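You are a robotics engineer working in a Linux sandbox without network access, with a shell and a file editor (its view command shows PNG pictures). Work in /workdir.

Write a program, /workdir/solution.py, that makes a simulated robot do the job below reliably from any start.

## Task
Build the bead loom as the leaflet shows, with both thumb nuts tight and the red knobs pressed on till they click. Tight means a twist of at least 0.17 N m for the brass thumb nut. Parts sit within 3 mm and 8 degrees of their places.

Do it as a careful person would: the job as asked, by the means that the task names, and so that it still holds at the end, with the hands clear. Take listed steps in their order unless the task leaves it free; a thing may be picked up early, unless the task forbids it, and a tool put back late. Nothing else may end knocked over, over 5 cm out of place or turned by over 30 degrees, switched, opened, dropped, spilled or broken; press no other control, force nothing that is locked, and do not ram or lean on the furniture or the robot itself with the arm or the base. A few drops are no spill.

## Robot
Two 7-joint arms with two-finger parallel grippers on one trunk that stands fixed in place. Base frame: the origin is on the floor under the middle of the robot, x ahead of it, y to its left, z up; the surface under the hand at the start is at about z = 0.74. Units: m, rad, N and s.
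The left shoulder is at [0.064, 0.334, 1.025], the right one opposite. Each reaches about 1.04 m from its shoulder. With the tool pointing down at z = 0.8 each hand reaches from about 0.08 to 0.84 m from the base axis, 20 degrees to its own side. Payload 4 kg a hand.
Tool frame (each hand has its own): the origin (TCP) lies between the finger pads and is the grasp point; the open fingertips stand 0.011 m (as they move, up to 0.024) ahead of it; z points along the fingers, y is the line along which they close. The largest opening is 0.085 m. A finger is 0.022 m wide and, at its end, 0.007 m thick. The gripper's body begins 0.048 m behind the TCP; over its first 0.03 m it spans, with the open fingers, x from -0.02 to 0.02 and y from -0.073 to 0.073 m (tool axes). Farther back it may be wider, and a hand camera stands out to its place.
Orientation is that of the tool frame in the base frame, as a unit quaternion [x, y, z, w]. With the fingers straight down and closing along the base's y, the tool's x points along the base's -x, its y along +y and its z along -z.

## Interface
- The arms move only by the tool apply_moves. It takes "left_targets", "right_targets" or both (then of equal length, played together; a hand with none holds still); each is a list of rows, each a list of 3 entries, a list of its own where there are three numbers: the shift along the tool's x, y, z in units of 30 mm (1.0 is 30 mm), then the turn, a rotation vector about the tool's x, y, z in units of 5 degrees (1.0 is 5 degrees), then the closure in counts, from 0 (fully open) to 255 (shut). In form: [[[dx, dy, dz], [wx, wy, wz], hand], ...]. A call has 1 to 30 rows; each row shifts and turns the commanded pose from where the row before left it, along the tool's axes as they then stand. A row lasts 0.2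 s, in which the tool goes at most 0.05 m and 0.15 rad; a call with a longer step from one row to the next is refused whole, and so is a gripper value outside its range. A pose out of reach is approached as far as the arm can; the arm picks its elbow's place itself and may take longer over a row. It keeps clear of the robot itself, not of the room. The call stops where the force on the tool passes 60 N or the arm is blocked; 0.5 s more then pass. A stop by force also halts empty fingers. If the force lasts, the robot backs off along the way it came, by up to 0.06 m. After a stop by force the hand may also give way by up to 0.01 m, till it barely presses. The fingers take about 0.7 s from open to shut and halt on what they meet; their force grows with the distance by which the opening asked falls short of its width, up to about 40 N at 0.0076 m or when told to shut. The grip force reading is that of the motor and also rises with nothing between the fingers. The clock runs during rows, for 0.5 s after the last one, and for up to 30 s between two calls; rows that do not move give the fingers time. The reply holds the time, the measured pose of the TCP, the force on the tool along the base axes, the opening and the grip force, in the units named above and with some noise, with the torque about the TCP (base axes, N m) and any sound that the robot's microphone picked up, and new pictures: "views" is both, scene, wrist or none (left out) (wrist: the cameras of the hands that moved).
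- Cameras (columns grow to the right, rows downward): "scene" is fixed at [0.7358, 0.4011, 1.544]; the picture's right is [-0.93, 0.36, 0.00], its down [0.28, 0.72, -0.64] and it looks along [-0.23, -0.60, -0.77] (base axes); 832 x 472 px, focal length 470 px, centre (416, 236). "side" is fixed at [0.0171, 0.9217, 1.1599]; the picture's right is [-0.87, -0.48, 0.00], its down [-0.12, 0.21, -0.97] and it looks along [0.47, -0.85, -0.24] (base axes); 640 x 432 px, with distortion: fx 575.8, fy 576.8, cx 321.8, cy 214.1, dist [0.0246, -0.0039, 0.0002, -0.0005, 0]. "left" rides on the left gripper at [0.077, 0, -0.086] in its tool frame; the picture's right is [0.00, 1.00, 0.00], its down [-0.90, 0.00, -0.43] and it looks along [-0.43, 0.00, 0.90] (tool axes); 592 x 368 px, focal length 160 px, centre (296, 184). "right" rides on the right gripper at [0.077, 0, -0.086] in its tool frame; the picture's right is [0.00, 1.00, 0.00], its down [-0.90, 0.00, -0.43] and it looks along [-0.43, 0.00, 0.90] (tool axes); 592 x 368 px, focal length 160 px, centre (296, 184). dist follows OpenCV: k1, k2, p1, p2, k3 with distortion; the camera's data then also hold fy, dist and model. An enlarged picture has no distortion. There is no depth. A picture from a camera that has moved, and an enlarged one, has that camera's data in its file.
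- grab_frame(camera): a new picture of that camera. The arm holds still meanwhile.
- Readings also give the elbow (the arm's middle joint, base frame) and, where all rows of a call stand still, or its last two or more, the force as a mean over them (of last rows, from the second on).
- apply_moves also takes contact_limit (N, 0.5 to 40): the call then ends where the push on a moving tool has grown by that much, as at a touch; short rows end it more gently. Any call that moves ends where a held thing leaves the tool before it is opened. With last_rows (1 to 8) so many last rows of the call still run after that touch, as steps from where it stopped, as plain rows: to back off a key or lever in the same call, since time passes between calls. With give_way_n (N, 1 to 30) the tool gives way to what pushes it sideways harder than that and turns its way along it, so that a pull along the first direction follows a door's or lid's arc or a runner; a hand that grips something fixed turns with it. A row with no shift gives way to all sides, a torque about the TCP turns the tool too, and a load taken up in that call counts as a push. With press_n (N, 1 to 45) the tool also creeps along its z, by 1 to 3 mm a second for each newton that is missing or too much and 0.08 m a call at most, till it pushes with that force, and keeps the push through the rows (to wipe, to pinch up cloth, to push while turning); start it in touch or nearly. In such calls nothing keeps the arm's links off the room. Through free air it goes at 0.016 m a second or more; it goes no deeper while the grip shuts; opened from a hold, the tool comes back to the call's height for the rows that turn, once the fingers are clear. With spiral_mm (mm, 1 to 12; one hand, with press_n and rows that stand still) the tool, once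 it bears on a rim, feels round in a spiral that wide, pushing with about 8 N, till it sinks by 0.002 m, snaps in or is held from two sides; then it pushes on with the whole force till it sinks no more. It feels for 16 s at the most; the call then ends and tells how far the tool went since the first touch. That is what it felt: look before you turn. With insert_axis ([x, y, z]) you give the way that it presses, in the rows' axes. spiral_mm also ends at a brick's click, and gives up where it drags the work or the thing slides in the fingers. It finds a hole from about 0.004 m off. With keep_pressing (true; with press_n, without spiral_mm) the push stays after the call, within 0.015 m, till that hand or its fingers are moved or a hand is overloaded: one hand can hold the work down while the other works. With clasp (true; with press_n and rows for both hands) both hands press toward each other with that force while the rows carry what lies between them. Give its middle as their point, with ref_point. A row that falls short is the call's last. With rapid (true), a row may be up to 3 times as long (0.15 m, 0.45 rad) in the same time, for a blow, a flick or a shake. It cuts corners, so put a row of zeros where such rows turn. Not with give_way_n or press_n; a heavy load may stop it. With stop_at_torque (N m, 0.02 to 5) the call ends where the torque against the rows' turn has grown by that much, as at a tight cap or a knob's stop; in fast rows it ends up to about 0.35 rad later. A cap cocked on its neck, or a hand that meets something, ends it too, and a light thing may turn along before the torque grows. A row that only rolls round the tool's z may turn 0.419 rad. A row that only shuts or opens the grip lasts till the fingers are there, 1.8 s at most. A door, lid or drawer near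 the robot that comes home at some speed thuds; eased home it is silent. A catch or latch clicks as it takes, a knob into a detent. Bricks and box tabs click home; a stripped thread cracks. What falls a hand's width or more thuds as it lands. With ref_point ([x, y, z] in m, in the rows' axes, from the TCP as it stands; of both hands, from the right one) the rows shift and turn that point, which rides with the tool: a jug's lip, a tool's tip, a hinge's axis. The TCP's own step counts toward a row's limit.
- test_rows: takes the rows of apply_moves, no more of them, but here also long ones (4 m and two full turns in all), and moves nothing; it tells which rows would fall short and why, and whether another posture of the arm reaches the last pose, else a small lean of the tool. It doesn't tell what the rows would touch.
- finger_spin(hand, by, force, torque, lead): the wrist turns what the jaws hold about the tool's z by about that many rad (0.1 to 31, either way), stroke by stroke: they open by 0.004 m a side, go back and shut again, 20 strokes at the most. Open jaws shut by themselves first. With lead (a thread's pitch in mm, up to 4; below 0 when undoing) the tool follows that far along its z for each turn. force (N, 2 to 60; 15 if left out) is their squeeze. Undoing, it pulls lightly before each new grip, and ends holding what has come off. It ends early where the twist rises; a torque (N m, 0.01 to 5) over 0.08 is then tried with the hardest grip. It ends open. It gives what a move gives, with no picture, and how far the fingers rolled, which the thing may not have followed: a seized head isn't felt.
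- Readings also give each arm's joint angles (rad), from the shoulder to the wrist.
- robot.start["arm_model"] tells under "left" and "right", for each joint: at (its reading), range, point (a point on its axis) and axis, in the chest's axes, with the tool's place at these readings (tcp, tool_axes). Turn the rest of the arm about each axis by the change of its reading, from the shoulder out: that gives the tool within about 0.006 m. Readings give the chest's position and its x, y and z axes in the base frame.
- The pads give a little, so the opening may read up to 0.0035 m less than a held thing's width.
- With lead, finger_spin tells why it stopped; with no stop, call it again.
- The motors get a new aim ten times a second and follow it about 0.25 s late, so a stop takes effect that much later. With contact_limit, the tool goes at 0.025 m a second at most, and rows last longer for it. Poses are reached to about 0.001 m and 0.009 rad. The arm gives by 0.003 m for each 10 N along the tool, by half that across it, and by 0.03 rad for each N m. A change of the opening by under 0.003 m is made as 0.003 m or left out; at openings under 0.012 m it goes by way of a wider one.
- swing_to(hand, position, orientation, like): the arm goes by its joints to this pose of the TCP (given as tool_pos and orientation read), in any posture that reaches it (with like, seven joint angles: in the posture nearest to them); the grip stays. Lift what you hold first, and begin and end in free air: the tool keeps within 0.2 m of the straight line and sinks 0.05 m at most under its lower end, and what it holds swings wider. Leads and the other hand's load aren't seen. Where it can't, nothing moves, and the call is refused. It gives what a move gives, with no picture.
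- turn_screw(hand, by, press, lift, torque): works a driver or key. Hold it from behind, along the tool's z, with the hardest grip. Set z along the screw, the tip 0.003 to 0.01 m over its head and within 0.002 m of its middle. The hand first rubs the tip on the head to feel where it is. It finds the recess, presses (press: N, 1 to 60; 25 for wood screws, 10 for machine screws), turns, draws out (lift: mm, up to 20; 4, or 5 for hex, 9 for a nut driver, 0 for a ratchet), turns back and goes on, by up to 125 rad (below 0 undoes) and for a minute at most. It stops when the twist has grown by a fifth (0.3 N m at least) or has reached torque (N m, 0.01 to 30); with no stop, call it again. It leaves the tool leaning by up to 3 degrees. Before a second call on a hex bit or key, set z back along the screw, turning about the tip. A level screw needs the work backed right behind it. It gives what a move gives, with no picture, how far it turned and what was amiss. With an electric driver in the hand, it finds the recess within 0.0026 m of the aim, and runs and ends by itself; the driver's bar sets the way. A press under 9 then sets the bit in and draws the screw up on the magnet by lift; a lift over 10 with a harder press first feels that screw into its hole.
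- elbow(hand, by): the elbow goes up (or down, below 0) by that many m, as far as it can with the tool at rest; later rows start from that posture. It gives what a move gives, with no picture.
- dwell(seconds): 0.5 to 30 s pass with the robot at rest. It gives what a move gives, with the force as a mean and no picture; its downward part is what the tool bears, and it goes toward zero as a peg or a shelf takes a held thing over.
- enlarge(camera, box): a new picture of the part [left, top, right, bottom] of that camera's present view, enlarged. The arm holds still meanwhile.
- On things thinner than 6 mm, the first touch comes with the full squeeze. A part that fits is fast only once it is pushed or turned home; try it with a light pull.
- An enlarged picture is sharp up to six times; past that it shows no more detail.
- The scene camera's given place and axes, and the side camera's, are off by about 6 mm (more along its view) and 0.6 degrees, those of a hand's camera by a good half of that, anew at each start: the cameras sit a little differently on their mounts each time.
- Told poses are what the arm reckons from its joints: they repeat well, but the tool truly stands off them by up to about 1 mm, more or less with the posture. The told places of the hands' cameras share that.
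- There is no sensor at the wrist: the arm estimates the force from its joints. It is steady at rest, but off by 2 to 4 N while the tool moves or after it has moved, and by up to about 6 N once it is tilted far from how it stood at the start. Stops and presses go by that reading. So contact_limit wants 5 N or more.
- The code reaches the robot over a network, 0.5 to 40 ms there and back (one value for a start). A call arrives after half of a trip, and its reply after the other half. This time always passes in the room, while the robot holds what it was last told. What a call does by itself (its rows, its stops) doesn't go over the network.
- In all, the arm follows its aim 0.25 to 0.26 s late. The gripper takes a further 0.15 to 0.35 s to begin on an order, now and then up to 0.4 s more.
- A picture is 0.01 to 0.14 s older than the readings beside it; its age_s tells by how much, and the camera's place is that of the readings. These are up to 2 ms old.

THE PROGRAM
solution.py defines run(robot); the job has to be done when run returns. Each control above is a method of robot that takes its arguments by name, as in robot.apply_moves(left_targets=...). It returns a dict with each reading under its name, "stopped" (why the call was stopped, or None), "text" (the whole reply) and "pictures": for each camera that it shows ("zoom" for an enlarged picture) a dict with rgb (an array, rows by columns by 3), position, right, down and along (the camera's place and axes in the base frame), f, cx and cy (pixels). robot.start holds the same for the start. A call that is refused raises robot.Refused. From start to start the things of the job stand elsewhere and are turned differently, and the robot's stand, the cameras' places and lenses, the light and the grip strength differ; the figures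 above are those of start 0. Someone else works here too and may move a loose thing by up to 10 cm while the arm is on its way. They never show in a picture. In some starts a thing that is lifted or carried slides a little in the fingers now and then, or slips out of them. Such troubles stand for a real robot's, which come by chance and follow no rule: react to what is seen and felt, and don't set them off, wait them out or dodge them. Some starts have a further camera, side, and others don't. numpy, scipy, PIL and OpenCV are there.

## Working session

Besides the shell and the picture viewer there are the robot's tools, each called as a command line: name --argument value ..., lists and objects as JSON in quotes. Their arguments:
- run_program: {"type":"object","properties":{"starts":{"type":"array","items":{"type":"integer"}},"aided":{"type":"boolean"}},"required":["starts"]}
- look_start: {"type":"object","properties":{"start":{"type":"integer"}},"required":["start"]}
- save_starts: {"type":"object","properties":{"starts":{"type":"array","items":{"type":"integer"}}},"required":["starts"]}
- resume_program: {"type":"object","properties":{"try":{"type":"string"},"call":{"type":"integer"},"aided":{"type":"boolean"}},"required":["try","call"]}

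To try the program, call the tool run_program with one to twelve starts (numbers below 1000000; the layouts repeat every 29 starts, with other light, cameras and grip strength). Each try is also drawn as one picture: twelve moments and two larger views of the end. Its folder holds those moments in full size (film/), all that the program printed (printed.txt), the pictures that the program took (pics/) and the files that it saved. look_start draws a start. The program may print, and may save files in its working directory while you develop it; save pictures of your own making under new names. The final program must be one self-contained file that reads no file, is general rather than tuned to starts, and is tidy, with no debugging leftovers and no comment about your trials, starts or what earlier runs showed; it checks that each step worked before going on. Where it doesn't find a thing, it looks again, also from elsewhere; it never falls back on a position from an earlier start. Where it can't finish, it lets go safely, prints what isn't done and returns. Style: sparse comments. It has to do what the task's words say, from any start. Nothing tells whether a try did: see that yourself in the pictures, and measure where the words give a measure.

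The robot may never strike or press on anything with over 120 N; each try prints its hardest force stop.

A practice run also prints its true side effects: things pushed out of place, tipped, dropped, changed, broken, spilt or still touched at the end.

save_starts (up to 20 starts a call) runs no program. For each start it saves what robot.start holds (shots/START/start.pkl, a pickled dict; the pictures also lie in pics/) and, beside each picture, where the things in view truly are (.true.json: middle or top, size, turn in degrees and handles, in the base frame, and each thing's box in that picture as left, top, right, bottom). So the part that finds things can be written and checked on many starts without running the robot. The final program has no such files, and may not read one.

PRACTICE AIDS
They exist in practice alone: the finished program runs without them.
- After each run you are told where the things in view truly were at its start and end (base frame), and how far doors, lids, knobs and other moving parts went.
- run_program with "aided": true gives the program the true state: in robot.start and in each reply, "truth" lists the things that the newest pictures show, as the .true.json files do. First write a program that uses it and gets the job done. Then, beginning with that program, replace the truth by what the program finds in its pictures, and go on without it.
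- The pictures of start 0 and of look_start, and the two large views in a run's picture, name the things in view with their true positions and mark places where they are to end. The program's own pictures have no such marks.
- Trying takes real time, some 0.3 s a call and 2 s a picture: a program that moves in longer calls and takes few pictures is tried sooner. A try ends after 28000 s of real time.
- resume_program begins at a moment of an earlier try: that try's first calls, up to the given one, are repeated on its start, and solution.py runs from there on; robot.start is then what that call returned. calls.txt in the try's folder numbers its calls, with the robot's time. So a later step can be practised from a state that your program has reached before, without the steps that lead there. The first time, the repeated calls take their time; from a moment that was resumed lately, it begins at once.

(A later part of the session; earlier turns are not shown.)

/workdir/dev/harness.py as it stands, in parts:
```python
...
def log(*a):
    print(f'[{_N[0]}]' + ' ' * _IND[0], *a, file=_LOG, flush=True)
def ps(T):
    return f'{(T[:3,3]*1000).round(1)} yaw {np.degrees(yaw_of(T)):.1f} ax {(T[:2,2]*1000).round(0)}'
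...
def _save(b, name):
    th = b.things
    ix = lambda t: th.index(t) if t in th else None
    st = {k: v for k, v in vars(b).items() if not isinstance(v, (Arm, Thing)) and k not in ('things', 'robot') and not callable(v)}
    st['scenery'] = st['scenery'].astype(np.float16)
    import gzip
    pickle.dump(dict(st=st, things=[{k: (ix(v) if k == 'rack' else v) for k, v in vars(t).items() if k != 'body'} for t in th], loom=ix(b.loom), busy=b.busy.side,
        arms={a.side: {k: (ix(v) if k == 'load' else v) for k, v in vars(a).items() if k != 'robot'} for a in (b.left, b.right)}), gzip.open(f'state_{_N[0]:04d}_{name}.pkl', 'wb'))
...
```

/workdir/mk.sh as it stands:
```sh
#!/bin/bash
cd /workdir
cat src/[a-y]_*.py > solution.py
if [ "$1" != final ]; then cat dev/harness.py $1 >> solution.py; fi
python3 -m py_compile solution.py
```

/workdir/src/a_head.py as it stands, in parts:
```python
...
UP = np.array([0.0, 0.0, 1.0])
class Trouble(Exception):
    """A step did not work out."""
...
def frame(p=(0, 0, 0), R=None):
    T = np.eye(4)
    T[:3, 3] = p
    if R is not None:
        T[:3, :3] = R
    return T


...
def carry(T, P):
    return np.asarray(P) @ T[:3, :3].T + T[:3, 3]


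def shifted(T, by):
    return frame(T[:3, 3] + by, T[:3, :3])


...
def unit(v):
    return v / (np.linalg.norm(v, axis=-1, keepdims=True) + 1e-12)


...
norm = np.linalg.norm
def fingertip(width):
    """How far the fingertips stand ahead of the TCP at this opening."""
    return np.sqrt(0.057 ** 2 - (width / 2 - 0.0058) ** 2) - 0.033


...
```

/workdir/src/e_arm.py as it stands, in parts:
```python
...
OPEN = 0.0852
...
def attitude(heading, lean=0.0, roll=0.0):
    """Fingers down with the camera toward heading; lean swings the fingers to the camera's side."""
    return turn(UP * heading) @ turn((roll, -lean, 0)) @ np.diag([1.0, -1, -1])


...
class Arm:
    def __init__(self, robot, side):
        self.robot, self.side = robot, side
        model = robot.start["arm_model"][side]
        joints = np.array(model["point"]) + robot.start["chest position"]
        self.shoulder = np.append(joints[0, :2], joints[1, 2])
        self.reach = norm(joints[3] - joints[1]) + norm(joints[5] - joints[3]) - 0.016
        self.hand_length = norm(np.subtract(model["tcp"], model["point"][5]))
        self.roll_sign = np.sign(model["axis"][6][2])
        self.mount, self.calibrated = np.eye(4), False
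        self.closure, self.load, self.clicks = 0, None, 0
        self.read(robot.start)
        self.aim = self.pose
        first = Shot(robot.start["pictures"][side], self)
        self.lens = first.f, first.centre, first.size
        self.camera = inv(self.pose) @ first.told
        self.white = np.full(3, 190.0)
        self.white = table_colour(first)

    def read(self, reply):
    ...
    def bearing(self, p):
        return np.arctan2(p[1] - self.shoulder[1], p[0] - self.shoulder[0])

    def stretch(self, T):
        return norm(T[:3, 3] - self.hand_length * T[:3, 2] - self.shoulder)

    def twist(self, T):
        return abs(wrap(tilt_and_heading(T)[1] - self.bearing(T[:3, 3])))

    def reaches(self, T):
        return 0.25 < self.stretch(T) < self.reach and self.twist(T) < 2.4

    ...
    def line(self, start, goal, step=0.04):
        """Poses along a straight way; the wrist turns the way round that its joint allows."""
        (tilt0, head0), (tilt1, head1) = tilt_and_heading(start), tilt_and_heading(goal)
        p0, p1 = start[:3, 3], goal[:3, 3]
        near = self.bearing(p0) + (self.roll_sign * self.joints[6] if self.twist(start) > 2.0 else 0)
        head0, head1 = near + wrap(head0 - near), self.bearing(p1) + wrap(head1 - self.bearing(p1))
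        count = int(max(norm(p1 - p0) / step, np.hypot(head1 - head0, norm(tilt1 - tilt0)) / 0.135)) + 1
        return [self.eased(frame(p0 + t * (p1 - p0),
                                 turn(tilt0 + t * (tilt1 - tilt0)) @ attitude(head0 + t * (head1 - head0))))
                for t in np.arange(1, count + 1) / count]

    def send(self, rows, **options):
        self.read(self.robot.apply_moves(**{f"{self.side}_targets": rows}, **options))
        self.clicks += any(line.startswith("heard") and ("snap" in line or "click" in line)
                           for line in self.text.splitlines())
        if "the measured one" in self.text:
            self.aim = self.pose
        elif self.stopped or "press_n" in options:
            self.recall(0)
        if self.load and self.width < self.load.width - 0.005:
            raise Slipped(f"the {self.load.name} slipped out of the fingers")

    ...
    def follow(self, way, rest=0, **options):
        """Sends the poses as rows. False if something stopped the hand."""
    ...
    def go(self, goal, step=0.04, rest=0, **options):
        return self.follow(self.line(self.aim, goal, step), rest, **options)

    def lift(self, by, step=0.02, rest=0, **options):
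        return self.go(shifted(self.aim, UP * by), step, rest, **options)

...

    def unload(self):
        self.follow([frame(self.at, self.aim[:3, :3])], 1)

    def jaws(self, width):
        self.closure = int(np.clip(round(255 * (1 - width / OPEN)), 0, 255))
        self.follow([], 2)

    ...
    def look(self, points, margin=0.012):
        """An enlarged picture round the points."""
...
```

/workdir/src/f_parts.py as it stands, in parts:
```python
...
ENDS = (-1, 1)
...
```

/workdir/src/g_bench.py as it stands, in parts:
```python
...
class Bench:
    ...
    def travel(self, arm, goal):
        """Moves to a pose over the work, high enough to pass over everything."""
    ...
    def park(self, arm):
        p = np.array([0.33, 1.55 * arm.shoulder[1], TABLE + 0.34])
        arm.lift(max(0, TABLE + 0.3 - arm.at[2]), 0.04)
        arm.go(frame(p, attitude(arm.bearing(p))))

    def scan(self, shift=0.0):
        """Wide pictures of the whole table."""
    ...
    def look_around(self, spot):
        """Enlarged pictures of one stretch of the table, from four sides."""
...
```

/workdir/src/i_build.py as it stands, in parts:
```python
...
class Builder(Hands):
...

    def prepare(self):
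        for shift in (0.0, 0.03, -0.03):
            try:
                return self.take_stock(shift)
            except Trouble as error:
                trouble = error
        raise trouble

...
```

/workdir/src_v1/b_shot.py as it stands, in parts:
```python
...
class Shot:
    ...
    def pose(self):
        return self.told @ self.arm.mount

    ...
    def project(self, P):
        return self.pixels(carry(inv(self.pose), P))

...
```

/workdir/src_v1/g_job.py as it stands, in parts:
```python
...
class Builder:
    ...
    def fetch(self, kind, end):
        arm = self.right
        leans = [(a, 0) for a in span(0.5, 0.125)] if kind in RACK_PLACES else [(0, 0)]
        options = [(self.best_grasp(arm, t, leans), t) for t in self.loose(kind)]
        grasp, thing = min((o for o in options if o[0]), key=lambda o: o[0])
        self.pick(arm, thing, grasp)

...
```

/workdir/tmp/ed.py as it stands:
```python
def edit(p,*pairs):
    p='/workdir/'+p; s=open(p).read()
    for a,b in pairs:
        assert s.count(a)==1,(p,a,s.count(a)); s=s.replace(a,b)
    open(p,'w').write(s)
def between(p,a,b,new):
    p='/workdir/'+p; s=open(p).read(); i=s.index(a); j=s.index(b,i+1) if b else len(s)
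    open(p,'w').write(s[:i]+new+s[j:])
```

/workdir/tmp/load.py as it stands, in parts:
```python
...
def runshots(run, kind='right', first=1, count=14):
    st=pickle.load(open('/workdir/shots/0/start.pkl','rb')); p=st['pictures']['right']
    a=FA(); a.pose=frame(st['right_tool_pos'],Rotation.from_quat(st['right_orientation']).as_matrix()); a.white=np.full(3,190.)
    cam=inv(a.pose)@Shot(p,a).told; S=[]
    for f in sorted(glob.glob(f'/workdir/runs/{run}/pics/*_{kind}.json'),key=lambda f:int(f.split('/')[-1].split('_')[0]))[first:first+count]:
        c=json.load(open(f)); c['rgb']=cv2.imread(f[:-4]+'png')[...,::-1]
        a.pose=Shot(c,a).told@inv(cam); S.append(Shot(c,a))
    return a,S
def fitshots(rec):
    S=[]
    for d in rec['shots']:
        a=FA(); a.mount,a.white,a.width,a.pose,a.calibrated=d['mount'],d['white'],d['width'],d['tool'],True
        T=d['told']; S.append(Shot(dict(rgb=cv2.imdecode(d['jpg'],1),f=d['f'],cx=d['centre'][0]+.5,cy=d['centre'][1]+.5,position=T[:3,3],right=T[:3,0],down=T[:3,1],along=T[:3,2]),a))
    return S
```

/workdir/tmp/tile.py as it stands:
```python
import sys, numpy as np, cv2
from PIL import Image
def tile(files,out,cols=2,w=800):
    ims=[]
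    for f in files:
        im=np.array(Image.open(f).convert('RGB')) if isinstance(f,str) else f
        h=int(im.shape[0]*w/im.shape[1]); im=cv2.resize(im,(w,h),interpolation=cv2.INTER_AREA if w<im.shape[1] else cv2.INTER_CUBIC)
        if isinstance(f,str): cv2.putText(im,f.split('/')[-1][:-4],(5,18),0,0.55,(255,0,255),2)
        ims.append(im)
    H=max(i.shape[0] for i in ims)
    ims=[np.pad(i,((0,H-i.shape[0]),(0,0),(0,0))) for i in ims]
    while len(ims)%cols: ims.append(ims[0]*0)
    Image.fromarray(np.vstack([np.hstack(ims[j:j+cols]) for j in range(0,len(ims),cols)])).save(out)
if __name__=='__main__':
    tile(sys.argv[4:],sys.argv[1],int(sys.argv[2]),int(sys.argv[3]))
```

View /workdir/tmp/a.jpg

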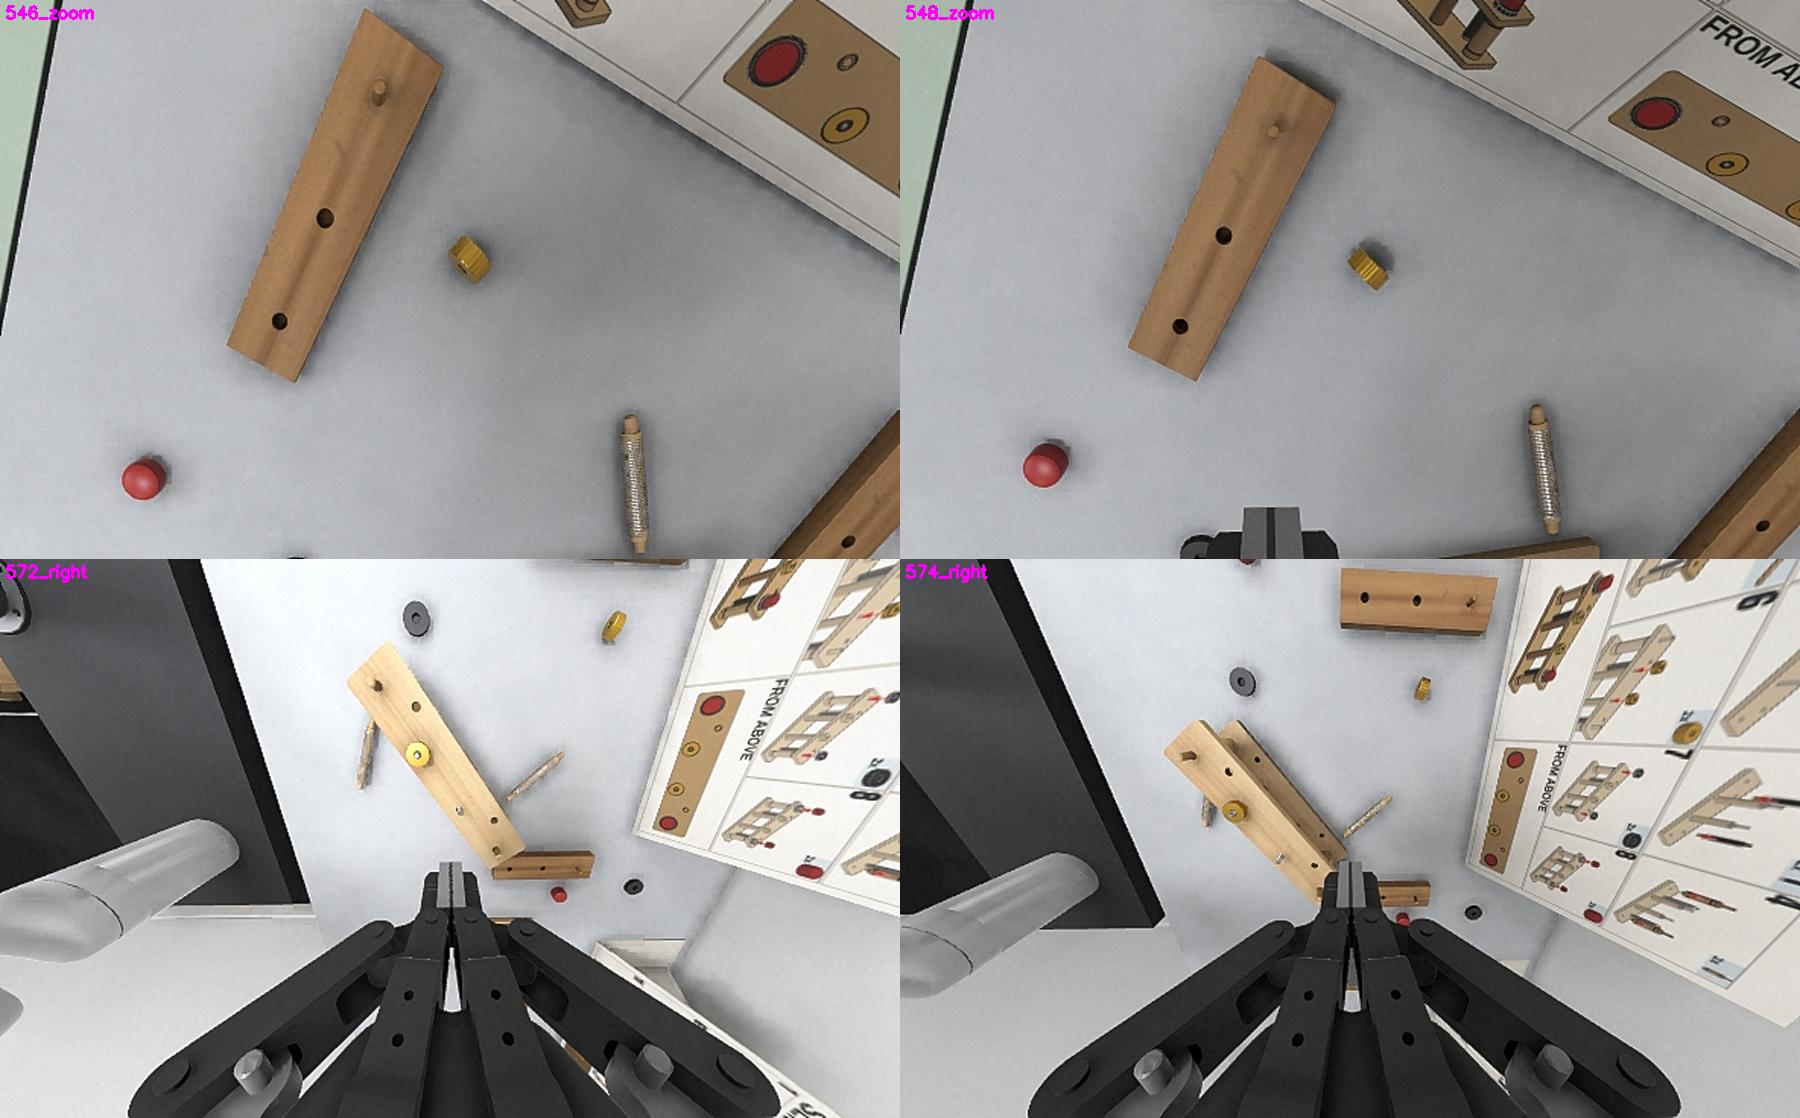

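```bash
cd /workdir && cp -r src src_v2 && python3 - <<'E'
exec(open('tmp/ed.py').read())
edit('src/e_arm.py',
("""        self.reach = norm(joints[3] - joints[1]) + norm(joints[5] - joints[3]) - 0.016
""","""        self.upper, self.fore = norm(joints[3] - joints[1]), norm(joints[5] - joints[3])
        self.reach, self.most_twist = self.upper + self.fore - 0.016, 2.4
"""),
("""    def stretch(self, T):
        return norm(T[:3, 3] - self.hand_length * T[:3, 2] - self.shoulder)
""","""    def to_wrist(self, T):
        return T[:3, 3] - self.hand_length * T[:3, 2] - self.shoulder

    def stretch(self, T):
        return norm(self.to_wrist(T))

    def bend(self, T):
        \"\"\"The angle between forearm and hand when the elbow is up.\"\"\"
        out, far = unit(self.to_wrist(T)), self.stretch(T)
        dip = np.arccos((far ** 2 + self.fore ** 2 - self.upper ** 2) / (2 * far * self.fore))
        return np.arccos((np.cos(dip) * out - np.sin(dip) * unit(UP - out[2] * out)) @ T[:3, 2])
"""),
("""self.stretch(T) < self.reach and self.twist(T) < 2.4""","""self.stretch(T) < self.reach and self.bend(T) < 1.95 and self.twist(T) < self.most_twist"""),
("""(self.roll_sign * self.joints[6] if self.twist(start) > 2.0 else 0)""","""(self.roll_sign * self.joints[6] if self.twist(start) > 2.5 else 0)"""),
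("""        if "the measured one" in self.text:
""","""        if "out of reach" in self.text:
            self.aim, self.reach, self.most_twist = self.pose, self.reach - 0.003, self.most_twist - 0.05
            raise Trouble("the arm fell short of a pose")
        if "the measured one" in self.text:
"""),
("""    def unload(self):""","""    def unwind(self):
        \"\"\"Brings an arm that reaches over backwards into its usual posture.\"\"\"
        ahead = self.roll_sign * self.bearing(self.at)
        if abs(self.joints[0] - ahead) > 1.5:
            self.read(self.robot.swing_to(
                hand=self.side, position=self.at.tolist(), like=[ahead, 0.2, 0, 1.8, 0, 1.1, 0],
                orientation=Rotation.from_matrix(self.pose[:3, :3]).as_quat().tolist()))
            self.aim = self.pose

    def unload(self):"""))
edit('src/g_bench.py',
("""        arm.go(frame(p, attitude(arm.bearing(p))))
""","""        arm.go(frame(p, attitude(arm.bearing(p))), rest=1)
        arm.unwind()
"""))
edit('src/i_build.py',("""    def prepare(self):
""","""    def prepare(self):
        self.park(self.right)
"""))
import pickle
st=pickle.load(open('shots/0/start.pkl','rb'));print(st['arm_model']['left']['axis'])
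E
cat > dev/t.py <<'E'
def pack(s): return dict(f=s.f, centre=s.centre, told=s.told, tool=s.tool, width=s.width, mount=s.arm.mount, white=s.arm.white, jpg=cv2.imencode('.png', s.rgb.astype(np.uint8))[1])
def main(robot):
    b = Builder(robot); arm = b.right
    b.prepare(); log('X q', arm.joints)
    P = []
    for w in (OPEN, 0.05, 0.02, 0.0, OPEN):
        arm.jaws(w); arm.follow([], 3)
        for e in ENDS:
            pts = [(0.011, e * (arm.width / 2 + y), fingertip(arm.width) - z) for y in (0, .008) for z in (0, .038)]
            P.append(pack(arm.look(carry(arm.pose, pts), 0.004)))
    pickle.dump(dict(shots=P), open('pads.pkl', 'wb'))
    rng = np.random.default_rng()
    D = []
    for kind in ('knob', 'spacer', 'comb', 'roller', 'disc', 'nut', 'knob'):
        try:
            b.fetch(kind); th = arm.load
            h = rng.choice([0.0, 0.07, 0.13]); toward = unit((b.loom.pose[:3, 3] - arm.at) * (1, 1, 0))
            if h: b.travel(arm, shifted(arm.aim, UP * h + toward * (h > .1) * 0.06))
            at = arm.pose @ th.in_hand; arm.load = th.in_hand = None; th.pose = at
            arm.closure = 0; arm.go(shifted(arm.aim, UP * .02 + toward * (h > 0) * .02), 0.01)
            arm.lift(0.1); b.things.remove(th)
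            sv = b.look_around(th.middle); robot.grab_frame(camera='scene')
            tr = [t for t in robot.truth if kind in t['name'] and ('knob' in t['name']) == (kind == 'knob') and 'silver' not in t['name']]
            log('X', kind, ps(at), [(t['centre'], t['tilt'], t['yaw']) for t in tr])
            D.append(dict(kind=kind, at=at, truth=robot.truth, shots=[pack(s) for s in sv.shots], call=_N[0])); _save(b, 'drop')
        except Trouble as e:
            log('X trouble', e); arm.load = None; arm.jaws(OPEN); arm.lift(.1)
    sv = b.scan(); robot.grab_frame(camera='scene')
    D.append(dict(kind='scan', truth=robot.truth, shots=[pack(s) for s in sv.shots], call=_N[0])); _save(b, 'end')
    pickle.dump(D, open('drops.pkl', 'wb'))
E
./mk.sh dev/t.py
```

```text
[[0.0, 0.0, -1.0], [0.7011, 0.7131, 0.0], [0.2909, -0.286, 0.913], [0.7413, 0.6707, -0.0261], [0.6207, -0.6998, -0.3535], [0.7483, 0.6634, 0.0006], [0.0005, 0.0004, -1.0]]
```

run_program --starts '[7,28,1,2,5,8]' --aided true

```text
start 7: the program ran to its end; ended at 355 s after 257 calls; force stops 0; side effects: none; picture: runs/025_start7/film.png
truly, at the start (base frame, m): bolted loom side middle [0.462, -0.214, 0.801], turned -51.0 degrees; plain loom side middle [0.673, -0.167, 0.746], turned 97.0 degrees; oak spacer tube middle [0.705, 0.036, 0.8], turned -93.0 degrees; spring comb middle [0.647, 0.039, 0.8], turned -93.0 degrees; warp roller middle [0.589, 0.042, 0.812], turned -93.0 degrees; black ratchet disc middle [0.433, -0.035, 0.744], turned -38.0 degrees; oak spacer tube middle [0.688, -0.373, 0.8], turned -89.0 degrees; spring comb middle [0.63, -0.374, 0.8], turned -89.0 degrees; warp roller middle [0.572, -0.375, 0.812], turned -89.0 degrees; black ratchet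 disc middle [0.814, -0.427, 0.744], turned -147.0 degrees; brass thumb nut middle [0.818, 0.161, 0.745], turned 159.0 degrees; red roller knob middle [0.459, 0.089, 0.75], turned -58.0 degrees; brass thumb nut middle [0.422, -0.435, 0.745], turned 177.0 degrees; red roller knob middle [0.674, -0.44, 0.75], turned 81.0 degrees; crystal barrel middle [0.554, -0.624, 0.754], turned -77.0 degrees; silver ribbed spacer middle [0.554, -0.58, 0.748], turned -73.0 degrees
truly, at the end (base frame, m): 
real 415 s; []

start 28: the program ran to its end; ended at 98 s after 83 calls; force stops 0; side effects: none; picture: runs/025_start28/film.png
truly, at the start (base frame, m): bolted loom side middle [0.59, -0.138, 0.801], turned 106.0 degrees; plain loom side middle [0.773, -0.11, 0.746], turned 95.0 degrees; oak spacer tube middle [0.731, 0.084, 0.8], turned -92.0 degrees; spring comb middle [0.673, 0.086, 0.8], turned -92.0 degrees; warp roller middle [0.615, 0.089, 0.812], turned -92.0 degrees; black ratchet disc middle [0.717, 0.185, 0.744], turned 20.0 degrees; oak spacer tube middle [0.668, -0.369, 0.8], turned -104.0 degrees; spring comb middle [0.612, -0.354, 0.8], turned -104.0 degrees; warp roller middle [0.556, -0.34, 0.812], turned -104.0 degrees; black ratchet disc middle [0.737, -0.297, 0.744], turned 89.0 degrees; brass thumb nut middle [0.574, 0.191, 0.745], turned 176.0 degrees; red roller knob middle [0.81, 0.079, 0.75], turned -26.0 degrees; brass thumb nut middle [0.736, -0.368, 0.745], turned -168.0 degrees; red roller knob middle [0.857, -0.433, 0.75], turned -46.0 degrees; oak parts rack middle [0.673, 0.086, 0.758], turned -92.0 degrees; white pot lid middle [0.497, 0.335, 0.745], turned -90.0 degrees
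truly, at the end (base frame, m): bolted loom side middle [0.59, -0.138, 0.801], turned 106.0 degrees; plain loom side middle [0.773, -0.11, 0.746], turned 95.0 degrees; oak spacer tube middle [0.731, 0.084, 0.8], turned -92.0 degrees; spring comb middle [0.673, 0.086, 0.8], turned -92.0 degrees; warp roller middle [0.615, 0.089, 0.812], turned -92.0 degrees; black ratchet disc middle [0.717, 0.185, 0.744], turned 20.0 degrees; oak spacer tube middle [0.668, -0.369, 0.8], turned -104.0 degrees; spring comb middle [0.612, -0.354, 0.8], turned -104.0 degrees; warp roller middle [0.556, -0.34, 0.812], turned -104.0 degrees; black ratchet disc middle [0.737, -0.297, 0.744], turned 89.0 degrees; brass thumb nut middle [0.574, 0.191, 0.745], turned 176.0 degrees; red roller knob middle [0.81, 0.079, 0.75], turned -26.0 degrees; brass thumb nut middle [0.736, -0.368, 0.745], turned -168.0 degrees; red roller knob middle [0.857, -0.433, 0.75], turned -46.0 degrees; oak parts rack middle [0.673, 0.086, 0.758], turned -92.0 degrees; white pot lid middle [0.497, 0.495, 0.745], turned -90.0 degrees
<run_path>.Trouble: the arm fell short of a pose
real 76 s; ['31:scan:the arm fell short of a pose', '56:scan:the arm fell short of a pose', '83:scan:the arm fell short of a pose']

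start 1: the program ran to its end; ended at 309 s after 209 calls; force stops 0; side effects: none; picture: runs/025_start1/film.png
truly, at the start (base frame, m): bolted loom side middle [0.572, -0.172, 0.801], turned -96.0 degrees; plain loom side middle [0.668, -0.179, 0.746], turned -91.0 degrees; oak spacer tube middle [0.622, 0.048, 0.8], turned -74.0 degrees; spring comb middle [0.566, 0.032, 0.8], turned -74.0 degrees; warp roller middle [0.51, 0.016, 0.812], turned -74.0 degrees; black ratchet disc middle [0.395, 0.094, 0.744], turned -131.0 degrees; oak spacer tube middle [0.677, -0.39, 0.8], turned -92.0 degrees; spring comb middle [0.619, -0.388, 0.8], turned -92.0 degrees; warp roller middle [0.561, -0.385, 0.812], turned -92.0 degrees; black ratchet disc middle [0.377, -0.263, 0.744], turned 119.0 degrees; brass thumb nut middle [0.669, 0.15, 0.745], turned -174.0 degrees; red roller knob middle [0.744, 0.098, 0.75], turned 146.0 degrees; brass thumb nut middle [0.762, -0.419, 0.745], turned 132.0 degrees; red roller knob middle [0.455, -0.225, 0.75], turned 46.0 degrees; oak parts rack middle [0.566, 0.032, 0.758], turned -74.0 degrees; gold barrel bead middle [0.554, -0.536, 0.749], turned -110.0 degrees
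truly, at the end (base frame, m): bolted loom side middle [0.572, -0.172, 0.801], turned -96.0 degrees; plain loom side middle [0.668, -0.179, 0.746], turned -91.0 degrees; oak spacer tube middle [0.622, 0.048, 0.8], turned -82.0 degrees; spring comb middle [0.566, 0.032, 0.8], turned -74.0 degrees; warp roller middle [0.49, 0.087, 0.759], turned 144.0 degrees; black ratchet disc middle [0.393, 0.097, 0.744], turned -131.0 degrees; oak spacer tube middle [0.673, -0.393, 0.8], turned -98.0 degrees; spring comb middle [0.607, -0.398, 0.8], turned -77.0 degrees; warp roller middle [0.557, -0.387, 0.812], turned -91.0 degrees; black ratchet disc middle [0.377, -0.263, 0.744], turned 119.0 degrees; brass thumb nut middle [0.666, 0.151, 0.745], turned -178.0 degrees; red roller knob middle [0.744, 0.098, 0.75], turned 146.0 degrees; brass thumb nut middle [0.762, -0.419, 0.745], turned 132.0 degrees; red roller knob middle [0.494, -0.198, 0.75], turned 46.0 degrees; oak parts rack middle [0.566, 0.032, 0.758], turned -74.0 degrees; loom leaflet middle [0.847, -0.156, 0.873], turned -83.0 degrees
ValueError: operands could not be broadcast together with shapes (0,) (3,)
real 358 s; []

start 2: the program ran to its end; ended at 364 s after 256 calls; force stops 0; side effects: none; picture: runs/025_start2/film.png
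truly, at the start (base frame, m): bolted loom side middle [0.471, 0.075, 0.801], turned -171.0 degrees; plain loom side middle [0.635, -0.272, 0.746], turned -92.0 degrees; oak spacer tube middle [0.597, -0.021, 0.8], turned -80.0 degrees; spring comb middle [0.54, -0.031, 0.8], turned -80.0 degrees; warp roller middle [0.482, -0.041, 0.812], turned -80.0 degrees; black ratchet disc middle [0.746, 0.069, 0.744], turned -87.0 degrees; oak spacer tube middle [0.635, -0.459, 0.8], turned -93.0 degrees; spring comb middle [0.577, -0.456, 0.8], turned -93.0 degrees; warp roller middle [0.519, -0.453, 0.812], turned -93.0 degrees; black ratchet disc middle [0.738, -0.45, 0.744], turned 170.0 degrees; brass thumb nut middle [0.666, -0.106, 0.745], turned -143.0 degrees; red roller knob middle [0.736, -0.086, 0.75], turned 165.0 degrees; brass thumb nut middle [0.47, -0.2, 0.745], turned 42.0 degrees; red roller knob middle [0.795, -0.518, 0.75], turned 126.0 degrees; oak parts rack middle [0.54, -0.031, 0.758], turned -80.0 degrees; oak parts rack middle [0.577, -0.456, 0.758], turned -93.0 degrees
truly, at the end (base frame, m): bolted loom side middle [0.471, 0.076, 0.801], turned -171.0 degrees; plain loom side middle [0.635, -0.272, 0.746], turned -92.0 degrees; oak spacer tube middle [0.501, 0.024, 0.749], turned 110.0 degrees; spring comb middle [0.532, 0.068, 0.762], turned 10.0 degrees; warp roller middle [0.482, -0.041, 0.812], turned -78.0 degrees; black ratchet disc middle [0.737, 0.07, 0.744], turned -79.0 degrees; oak spacer tube middle [0.635, -0.459, 0.8], turned -93.0 degrees; spring comb middle [0.577, -0.456, 0.8], turned -93.0 degrees; warp roller middle [0.519, -0.453, 0.812], turned -93.0 degrees; black ratchet disc middle [0.724, -0.451, 0.744], turned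 154.0 degrees; brass thumb nut middle [0.666, -0.106, 0.745], turned -143.0 degrees; red roller knob middle [0.667, -0.017, 0.75], turned 175.0 degrees; brass thumb nut middle [0.464, -0.191, 0.745], turned 36.0 degrees; red roller knob middle [0.793, -0.472, 0.75], turned -171.0 degrees; oak parts rack middle [0.539, -0.031, 0.758], turned -80.0 degrees; pink cord reel middle [0.487, 0.28, 0.757], turned -90.0 degrees
real 397 s; []

start 5: the program ran to its end; ended at 321 s after 225 calls; force stops 0; side effects: none; picture: runs/025_start5/film.png
truly, at the start (base frame, m): bolted loom side middle [0.415, -0.287, 0.801], turned -73.0 degrees; plain loom side middle [0.684, -0.272, 0.746], turned -82.0 degrees; oak spacer tube middle [0.609, -0.037, 0.8], turned -79.0 degrees; spring comb middle [0.552, -0.048, 0.8], turned -79.0 degrees; warp roller middle [0.495, -0.059, 0.812], turned -79.0 degrees; black ratchet disc middle [0.72, -0.09, 0.744], turned 36.0 degrees; oak spacer tube middle [0.679, -0.486, 0.8], turned -93.0 degrees; spring comb middle [0.621, -0.483, 0.8], turned -93.0 degrees; warp roller middle [0.563, -0.479, 0.812], turned -93.0 degrees; black ratchet disc middle [0.843, -0.523, 0.744], turned -49.0 degrees; brass thumb nut middle [0.787, 0.027, 0.745], turned 19.0 degrees; red roller knob middle [0.428, -0.015, 0.75], turned 131.0 degrees; brass thumb nut middle [0.658, -0.567, 0.745], turned -110.0 degrees; red roller knob middle [0.519, -0.347, 0.75], turned 176.0 degrees; long divider middle [0.632, 0.53, 0.76], turned -90.0 degrees; teal cord reel middle [0.487, 0.32, 0.757], turned -90.0 degrees
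truly, at the end (base frame, m): bolted loom side middle [0.415, -0.287, 0.801], turned -73.0 degrees; plain loom side middle [0.684, -0.272, 0.746], turned -82.0 degrees; oak spacer tube middle [0.554, -0.171, 0.749], turned -7.0 degrees; spring comb middle [0.512, 0.053, 0.747], turned -97.0 degrees; warp roller middle [0.508, -0.075, 0.812], turned -85.0 degrees; black ratchet disc middle [0.657, -0.123, 0.744], turned 12.0 degrees; oak spacer tube middle [0.679, -0.486, 0.8], turned -93.0 degrees; spring comb middle [0.621, -0.483, 0.8], turned -93.0 degrees; warp roller middle [0.563, -0.479, 0.812], turned -93.0 degrees; black ratchet disc middle [0.843, -0.523, 0.744], turned -49.0 degrees; brass thumb nut middle [0.787, 0.027, 0.745], turned 19.0 degrees; red roller knob middle [0.428, -0.04, 0.75], turned 131.0 degrees; brass thumb nut middle [0.685, -0.617, 0.745], turned -109.0 degrees; red roller knob middle [0.512, -0.339, 0.75], turned 172.0 degrees; pink cord reel middle [0.487, 0.23, 0.757], turned -90.0 degrees; short divider middle [0.612, 0.233, 0.76], turned 0.0 degrees
real 376 s; ['141:inspect:the rack is not where it was', '171:inspect:the thumb nut is not where it was']

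start 8: the program ran to its end; ended at 339 s after 244 calls; force stops 0; side effects: none; picture: runs/025_start8/film.png
truly, at the start (base frame, m): bolted loom side middle [0.504, -0.288, 0.801], turned -106.0 degrees; plain loom side middle [0.714, -0.293, 0.746], turned 96.0 degrees; oak spacer tube middle [0.673, -0.022, 0.8], turned -88.0 degrees; spring comb middle [0.615, -0.024, 0.8], turned -88.0 degrees; warp roller middle [0.557, -0.026, 0.812], turned -88.0 degrees; black ratchet disc middle [0.632, -0.206, 0.744], turned -68.0 degrees; oak spacer tube middle [0.735, -0.493, 0.8], turned -92.0 degrees; spring comb middle [0.677, -0.491, 0.8], turned -92.0 degrees; warp roller middle [0.619, -0.49, 0.812], turned -92.0 degrees; black ratchet disc middle [0.513, -0.559, 0.744], turned 26.0 degrees; brass thumb nut middle [0.792, -0.039, 0.745], turned 120.0 degrees; red roller knob middle [0.558, -0.092, 0.75], turned 153.0 degrees; brass thumb nut middle [0.61, -0.396, 0.745], turned 160.0 degrees; red roller knob middle [0.606, -0.27, 0.75], turned 33.0 degrees; teal cord reel middle [0.537, 0.32, 0.757], turned -90.0 degrees; white pot lid middle [0.447, 0.345, 0.745], turned -90.0 degrees
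truly, at the end (base frame, m): bolted loom side middle [0.504, -0.288, 0.801], turned -106.0 degrees; plain loom side middle [0.714, -0.293, 0.746], turned 96.0 degrees; oak spacer tube middle [0.673, -0.022, 0.8], turned -88.0 degrees; spring comb middle [0.615, -0.024, 0.8], turned -88.0 degrees; warp roller middle [0.557, -0.026, 0.812], turned -100.0 degrees; black ratchet disc middle [0.632, -0.206, 0.744], turned -68.0 degrees; oak spacer tube middle [0.745, -0.449, 0.749], turned 73.0 degrees; spring comb middle [0.677, -0.491, 0.8], turned -81.0 degrees; warp roller middle [0.619, -0.49, 0.812], turned -92.0 degrees; black ratchet disc middle [0.516, -0.489, 0.744], turned 59.0 degrees; brass thumb nut middle [0.792, -0.039, 0.745], turned 120.0 degrees; red roller knob middle [0.558, -0.092, 0.75], turned 153.0 degrees; brass thumb nut middle [0.621, -0.329, 0.745], turned 77.0 degrees; red roller knob middle [0.6, -0.262, 0.753], turned -20.0 degrees; pink cord reel middle [0.537, 0.23, 0.757], turned -90.0 degrees; white pot lid middle [0.447, 0.185, 0.745], turned -90.0 degrees
real 378 s; ['212:inspect:the knob is not where it was']
```

```bash
cd /workdir; head -9 runs/025_start28/log.txt | cut -c1-330; grep swing runs/025_start28/calls.txt; grep -h " X " runs/025_start{7,1,2,5,8}/log.txt | sed 's/yaw.*ax \[[^]]*\]//' | cut -c1-150
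```

```text
[0] prepare
[0]  park right
[4]  take_stock 0
[4]   scan 0
[4]    park left
[31]      > apply_moves {} ['right hand out of reach, approached as far as the arm can: row 2 (row 2: joint 1 at its end (1 is at the shoulder); short by 0.01 m and 0.0 rad)'] t 53.0 [0.521, -0.0617, 1.0292] F [-1.1, -0.2, 1.3] T [0.03, 0.0, -0.08] w 0.0853
[31]    !!! Trouble the arm fell short of a pose
[31]  take_stock 0.03
[31]   scan 0.03
4 23.5 s swing_to
[52] X q [0.752, 0.305, 0.454, 1.93, -0.169, 0.941, -1.527]
[95] X knob [461.   28.5 894.8]  [([0.408, 0.07, 0.753], 90, 45.0), ([0.674, -0.44, 0.75], 0, 81.0)]
[117] X spacer [ 639.3 -338.7  915.1]  [([0.705, 0.036, 0.8], 0, -93.0), ([0.703, -0.322, 0.749], 90, -84.0)]
[139] X comb [ 585.9 -333.3  903.6]  [([0.647, 0.039, 0.8], 0, -93.0), ([0.533, -0.303, 0.759], 90, -129.0)]
[160] X roller [ 572.2 -376.2  773.4]  [([0.589, 0.042, 0.812], 0, -93.0), ([0.572, -0.375, 0.812], 0, -88.0)]
[181] X disc [433.9 -35.1 765.4]  [([0.434, -0.035, 0.77], 0, -37.0), ([0.814, -0.427, 0.744], 0, -147.0)]
[206] X nut [ 432.2 -377.4  894.6]  [([0.818, 0.161, 0.745], 0, 159.0), ([0.422, -0.435, 0.745], 0, 177.0)]
[227] X knob [ 673.7 -441.3  766. ]  [([0.408, 0.07, 0.753], 90, 45.0), ([0.674, -0.44, 0.75], 0, 81.0)]
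[52] X q [0.941, 0.641, 0.901, 1.573, -0.529, 1.194, -1.225]
[94] X knob [ 511.1 -200.3  895.9]  [([0.744, 0.098, 0.75], 0, 146.0), ([0.494, -0.198, 0.75], 0, 46.0)]
[115] X spacer [621.4  48.1 785.9]  [([0.622, 0.048, 0.8], 0, -82.0), ([0.677, -0.39, 0.8], 0, -92.0)]
[136] X comb [ 618.7 -387.9  773.7]  [([0.566, 0.032, 0.8], 0, -74.0), ([0.607, -0.398, 0.8], 15, -77.0)]
[158] X roller [510.7  16.7 844.3]  [([0.49, 0.087, 0.759], 105, 144.0), ([0.557, -0.387, 0.812], 0, -91.0)]
[179] X disc [394.6  93.8 764.2]  [([0.393, 0.097, 0.744], 0, -131.0), ([0.377, -0.263, 0.744], 0, 119.0)]
[201] X nut [669.2 150.2 765.1]  [([0.666, 0.151, 0.745], 0, -178.0), ([0.762, -0.419, 0.745], 0, 132.0)]
[52] X q [1.251, 0.703, 0.668, 1.34, -0.44, 1.244, -1.388]
[94] X knob [ 766.8 -464.7  894.1]  [([0.736, -0.086, 0.75], 0, 165.0), ([0.793, -0.472, 0.75], 180, -171.0)]
[116] X spacer [548.9  14.9 915.4]  [([0.497, 0.034, 0.749], 90, 110.0), ([0.635, -0.459, 0.8], 0, -93.0)]
[139] X comb [506.5  18.6 903.9]  [([0.532, 0.068, 0.762], 94, 10.0), ([0.577, -0.456, 0.8], 0, -93.0)]
[160] X roller [481.  -42.3 774.2]  [([0.482, -0.041, 0.812], 0, -78.0), ([0.519, -0.453, 0.812], 0, -93.0)]
[182] X disc [746.   69.8 834.6]  [([0.737, 0.07, 0.744], 0, -79.0), ([0.724, -0.451, 0.744], 0, 154.0)]
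[204] X nut [ 468.7 -200.3  835.4]  [([0.666, -0.106, 0.745], 0, -143.0), ([0.464, -0.191, 0.745], 0, 36.0)]
[226] X knob [685.1 -54.6 895. ]  [([0.667, -0.017, 0.75], 0, 175.0), ([0.793, -0.472, 0.75], 180, -171.0)]
[52] X q [0.475, 0.152, 0.271, 2.115, -0.058, 0.881, -1.644]
[93] X knob [ 517.9 -346.1  764.6]  [([0.428, -0.015, 0.75], 0, 131.0), ([0.512, -0.339, 0.75], 0, 172.0)]
[117] X spacer [570.  -84.8 915.2]  [([0.554, -0.171, 0.749], 90, -7.0), ([0.679, -0.486, 0.8], 0, -93.0)]
[138] X comb [550.  -49.4 774.5]  [([0.512, 0.053, 0.747], 90, -97.0), ([0.621, -0.483, 0.8], 0, -93.0)]
[141] X trouble the rack is not where it was
[165] X disc [ 667.9 -122.3  895. ]  [([0.657, -0.123, 0.744], 180, 12.0), ([0.843, -0.523, 0.744], 0, -49.0)]
[171] X trouble the thumb nut is not where it was
[195] X knob [426.9 -15.7 835.6]  [([0.428, -0.04, 0.75], 0, 131.0), ([0.512, -0.339, 0.75], 0, 172.0)]
[52] X q [0.771, 0.422, 0.827, 1.861, -0.365, 1.016, -1.299]
[94] X knob [ 605.8 -270.   834.9]  [([0.558, -0.092, 0.75], 0, 153.0), ([0.6, -0.262, 0.753], 90, -20.0)]
[116] X spacer [ 689.1 -453.4  914.8]  [([0.673, -0.022, 0.8], 0, -88.0), ([0.745, -0.449, 0.749], 90, 73.0)]
[137] X comb [ 675.4 -490.7  774.3]  [([0.615, -0.024, 0.8], 0, -88.0), ([0.677, -0.491, 0.8], 0, -81.0)]
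[161] X roller [557.  -26.5 774.4]  [([0.557, -0.026, 0.812], 0, -100.0), ([0.619, -0.49, 0.812], 0, -92.0)]
[184] X disc [ 510.5 -498.6  894.4]  [([0.632, -0.206, 0.744], 0, -68.0), ([0.516, -0.489, 0.744], 0, 59.0)]
[206] X nut [ 568.  -353.3  894.6]  [([0.792, -0.039, 0.745], 0, 120.0), ([0.621, -0.329, 0.745], 180, 77.0)]
[212] X trouble the knob is not where it was
```

```bash
cd /workdir && cat > dev/t.py <<'E'
def main(robot):
    b = Builder(robot); arm = b.right
    uw = Arm.unwind; Arm.unwind = lambda s: None
    b.park(arm); print(arm.joints, ps(arm.pose), arm.roll_sign)
    uw(arm); print(arm.joints, ps(arm.pose), [l for l in arm.text.split('\n') if not l.startswith(('left', 'right', 'chest'))])
    b.park(b.left)
    for y in (-.7, -.5, -.3):
        arm.go(frame((.5, y, 1.05), attitude(1.4))); print(arm.joints)
E
./mk.sh dev/t.py
```

```text
(no output)
```

resume_program --try "025_start28" --call 0

```text
refused: call: 1 to 83 in that try
```

```bash
cd /workdir && python3 - <<'E'
exec(open('tmp/load.py').read())
S=fitshots(pickle.load(open('runs/025_start7/pads.pkl','rb')))
ims=[]
for s in (S[0],S[1],S[3],S[4],S[6]):
    im=s.rgb.astype(np.uint8).copy()
    for e in ENDS:
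        for y in (0,.00125,.0075):
            for z in (0,.0375):
                u=s.project(carry(s.tool,(0.011,e*(s.width/2+y),fingertip(s.width)-z)))
                cv2.circle(im,tuple(int(v) for v in u+.5),2,(0,255,0),-1)
    ims.append(im); print(s.width,s.f)
S=fitshots(pickle.load(open('runs/025_start2/pads.pkl','rb'))); ims.append(S[4].rgb.astype(np.uint8))
cv2.imwrite('tmp/a.jpg',np.vstack([np.hstack(ims[:3]),np.hstack(ims[3:])])[...,::-1])
E
```

```text
0.0853 960.4
0.0853 958.8
0.0505 959.5
0.02 958.8
0.0 958.8
```

View /workdir/tmp/a.jpg

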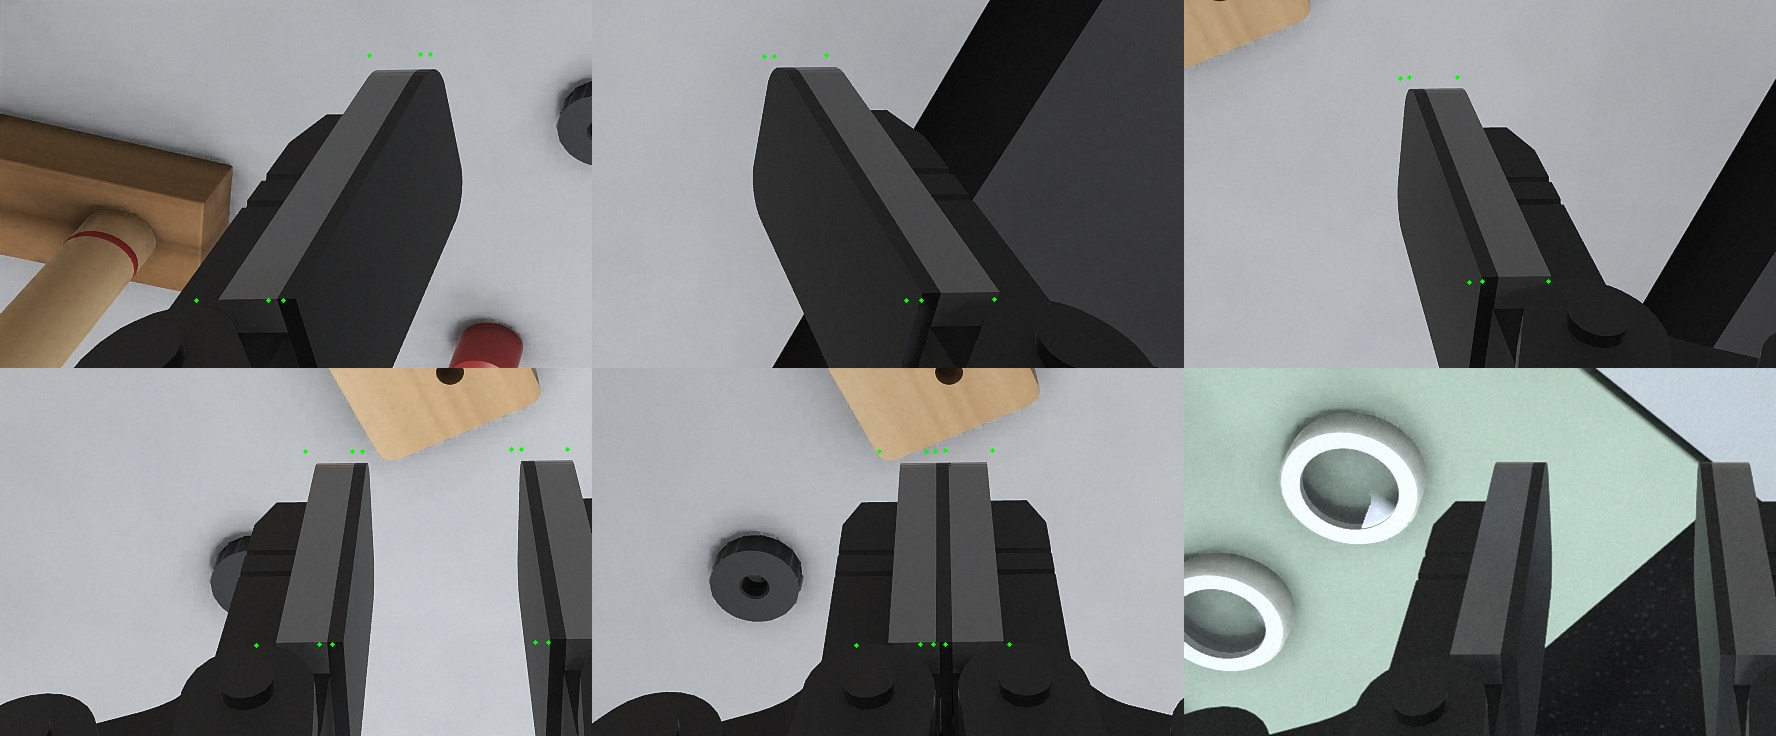

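resume_program --try "025_start28" --call 1

```text
start 28: the program ran to its end; ended at 7 s after 0 calls; force stops 0; side effects: none; picture: runs/026_start28/film.png
truly, at the start (base frame, m): bolted loom side middle [0.59, -0.138, 0.801], turned 106.0 degrees; plain loom side middle [0.773, -0.11, 0.746], turned 95.0 degrees; oak spacer tube middle [0.731, 0.084, 0.8], turned -92.0 degrees; spring comb middle [0.673, 0.086, 0.8], turned -92.0 degrees; warp roller middle [0.615, 0.089, 0.812], turned -92.0 degrees; black ratchet disc middle [0.717, 0.185, 0.744], turned 20.0 degrees; oak spacer tube middle [0.668, -0.369, 0.8], turned -104.0 degrees; spring comb middle [0.612, -0.354, 0.8], turned -104.0 degrees; warp roller middle [0.556, -0.34, 0.812], turned -104.0 degrees; black ratchet disc middle [0.737, -0.297, 0.744], turned 89.0 degrees; brass thumb nut middle [0.574, 0.191, 0.745], turned 176.0 degrees; red roller knob middle [0.81, 0.079, 0.75], turned -26.0 degrees; brass thumb nut middle [0.736, -0.368, 0.745], turned -168.0 degrees; red roller knob middle [0.857, -0.433, 0.75], turned -46.0 degrees; oak parts rack middle [0.673, 0.086, 0.758], turned -92.0 degrees; white pot lid middle [0.497, 0.335, 0.745], turned -90.0 degrees
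truly, at the end (base frame, m): bolted loom side middle [0.59, -0.138, 0.801], turned 106.0 degrees; plain loom side middle [0.773, -0.11, 0.746], turned 95.0 degrees; oak spacer tube middle [0.731, 0.084, 0.8], turned -92.0 degrees; spring comb middle [0.673, 0.086, 0.8], turned -92.0 degrees; warp roller middle [0.615, 0.089, 0.812], turned -92.0 degrees; black ratchet disc middle [0.717, 0.185, 0.744], turned 20.0 degrees; oak spacer tube middle [0.668, -0.369, 0.8], turned -104.0 degrees; spring comb middle [0.612, -0.354, 0.8], turned -104.0 degrees; warp roller middle [0.556, -0.34, 0.812], turned -104.0 degrees; black ratchet disc middle [0.737, -0.297, 0.744], turned 89.0 degrees; brass thumb nut middle [0.574, 0.191, 0.745], turned 176.0 degrees; red roller knob middle [0.81, 0.079, 0.75], turned -26.0 degrees; brass thumb nut middle [0.736, -0.368, 0.745], turned -168.0 degrees; red roller knob middle [0.857, -0.433, 0.75], turned -46.0 degrees; oak parts rack middle [0.673, 0.086, 0.758], turned -92.0 degrees; white pot lid middle [0.497, 0.335, 0.745], turned -90.0 degrees
KeyError: 'left'
real 3 s; []
```

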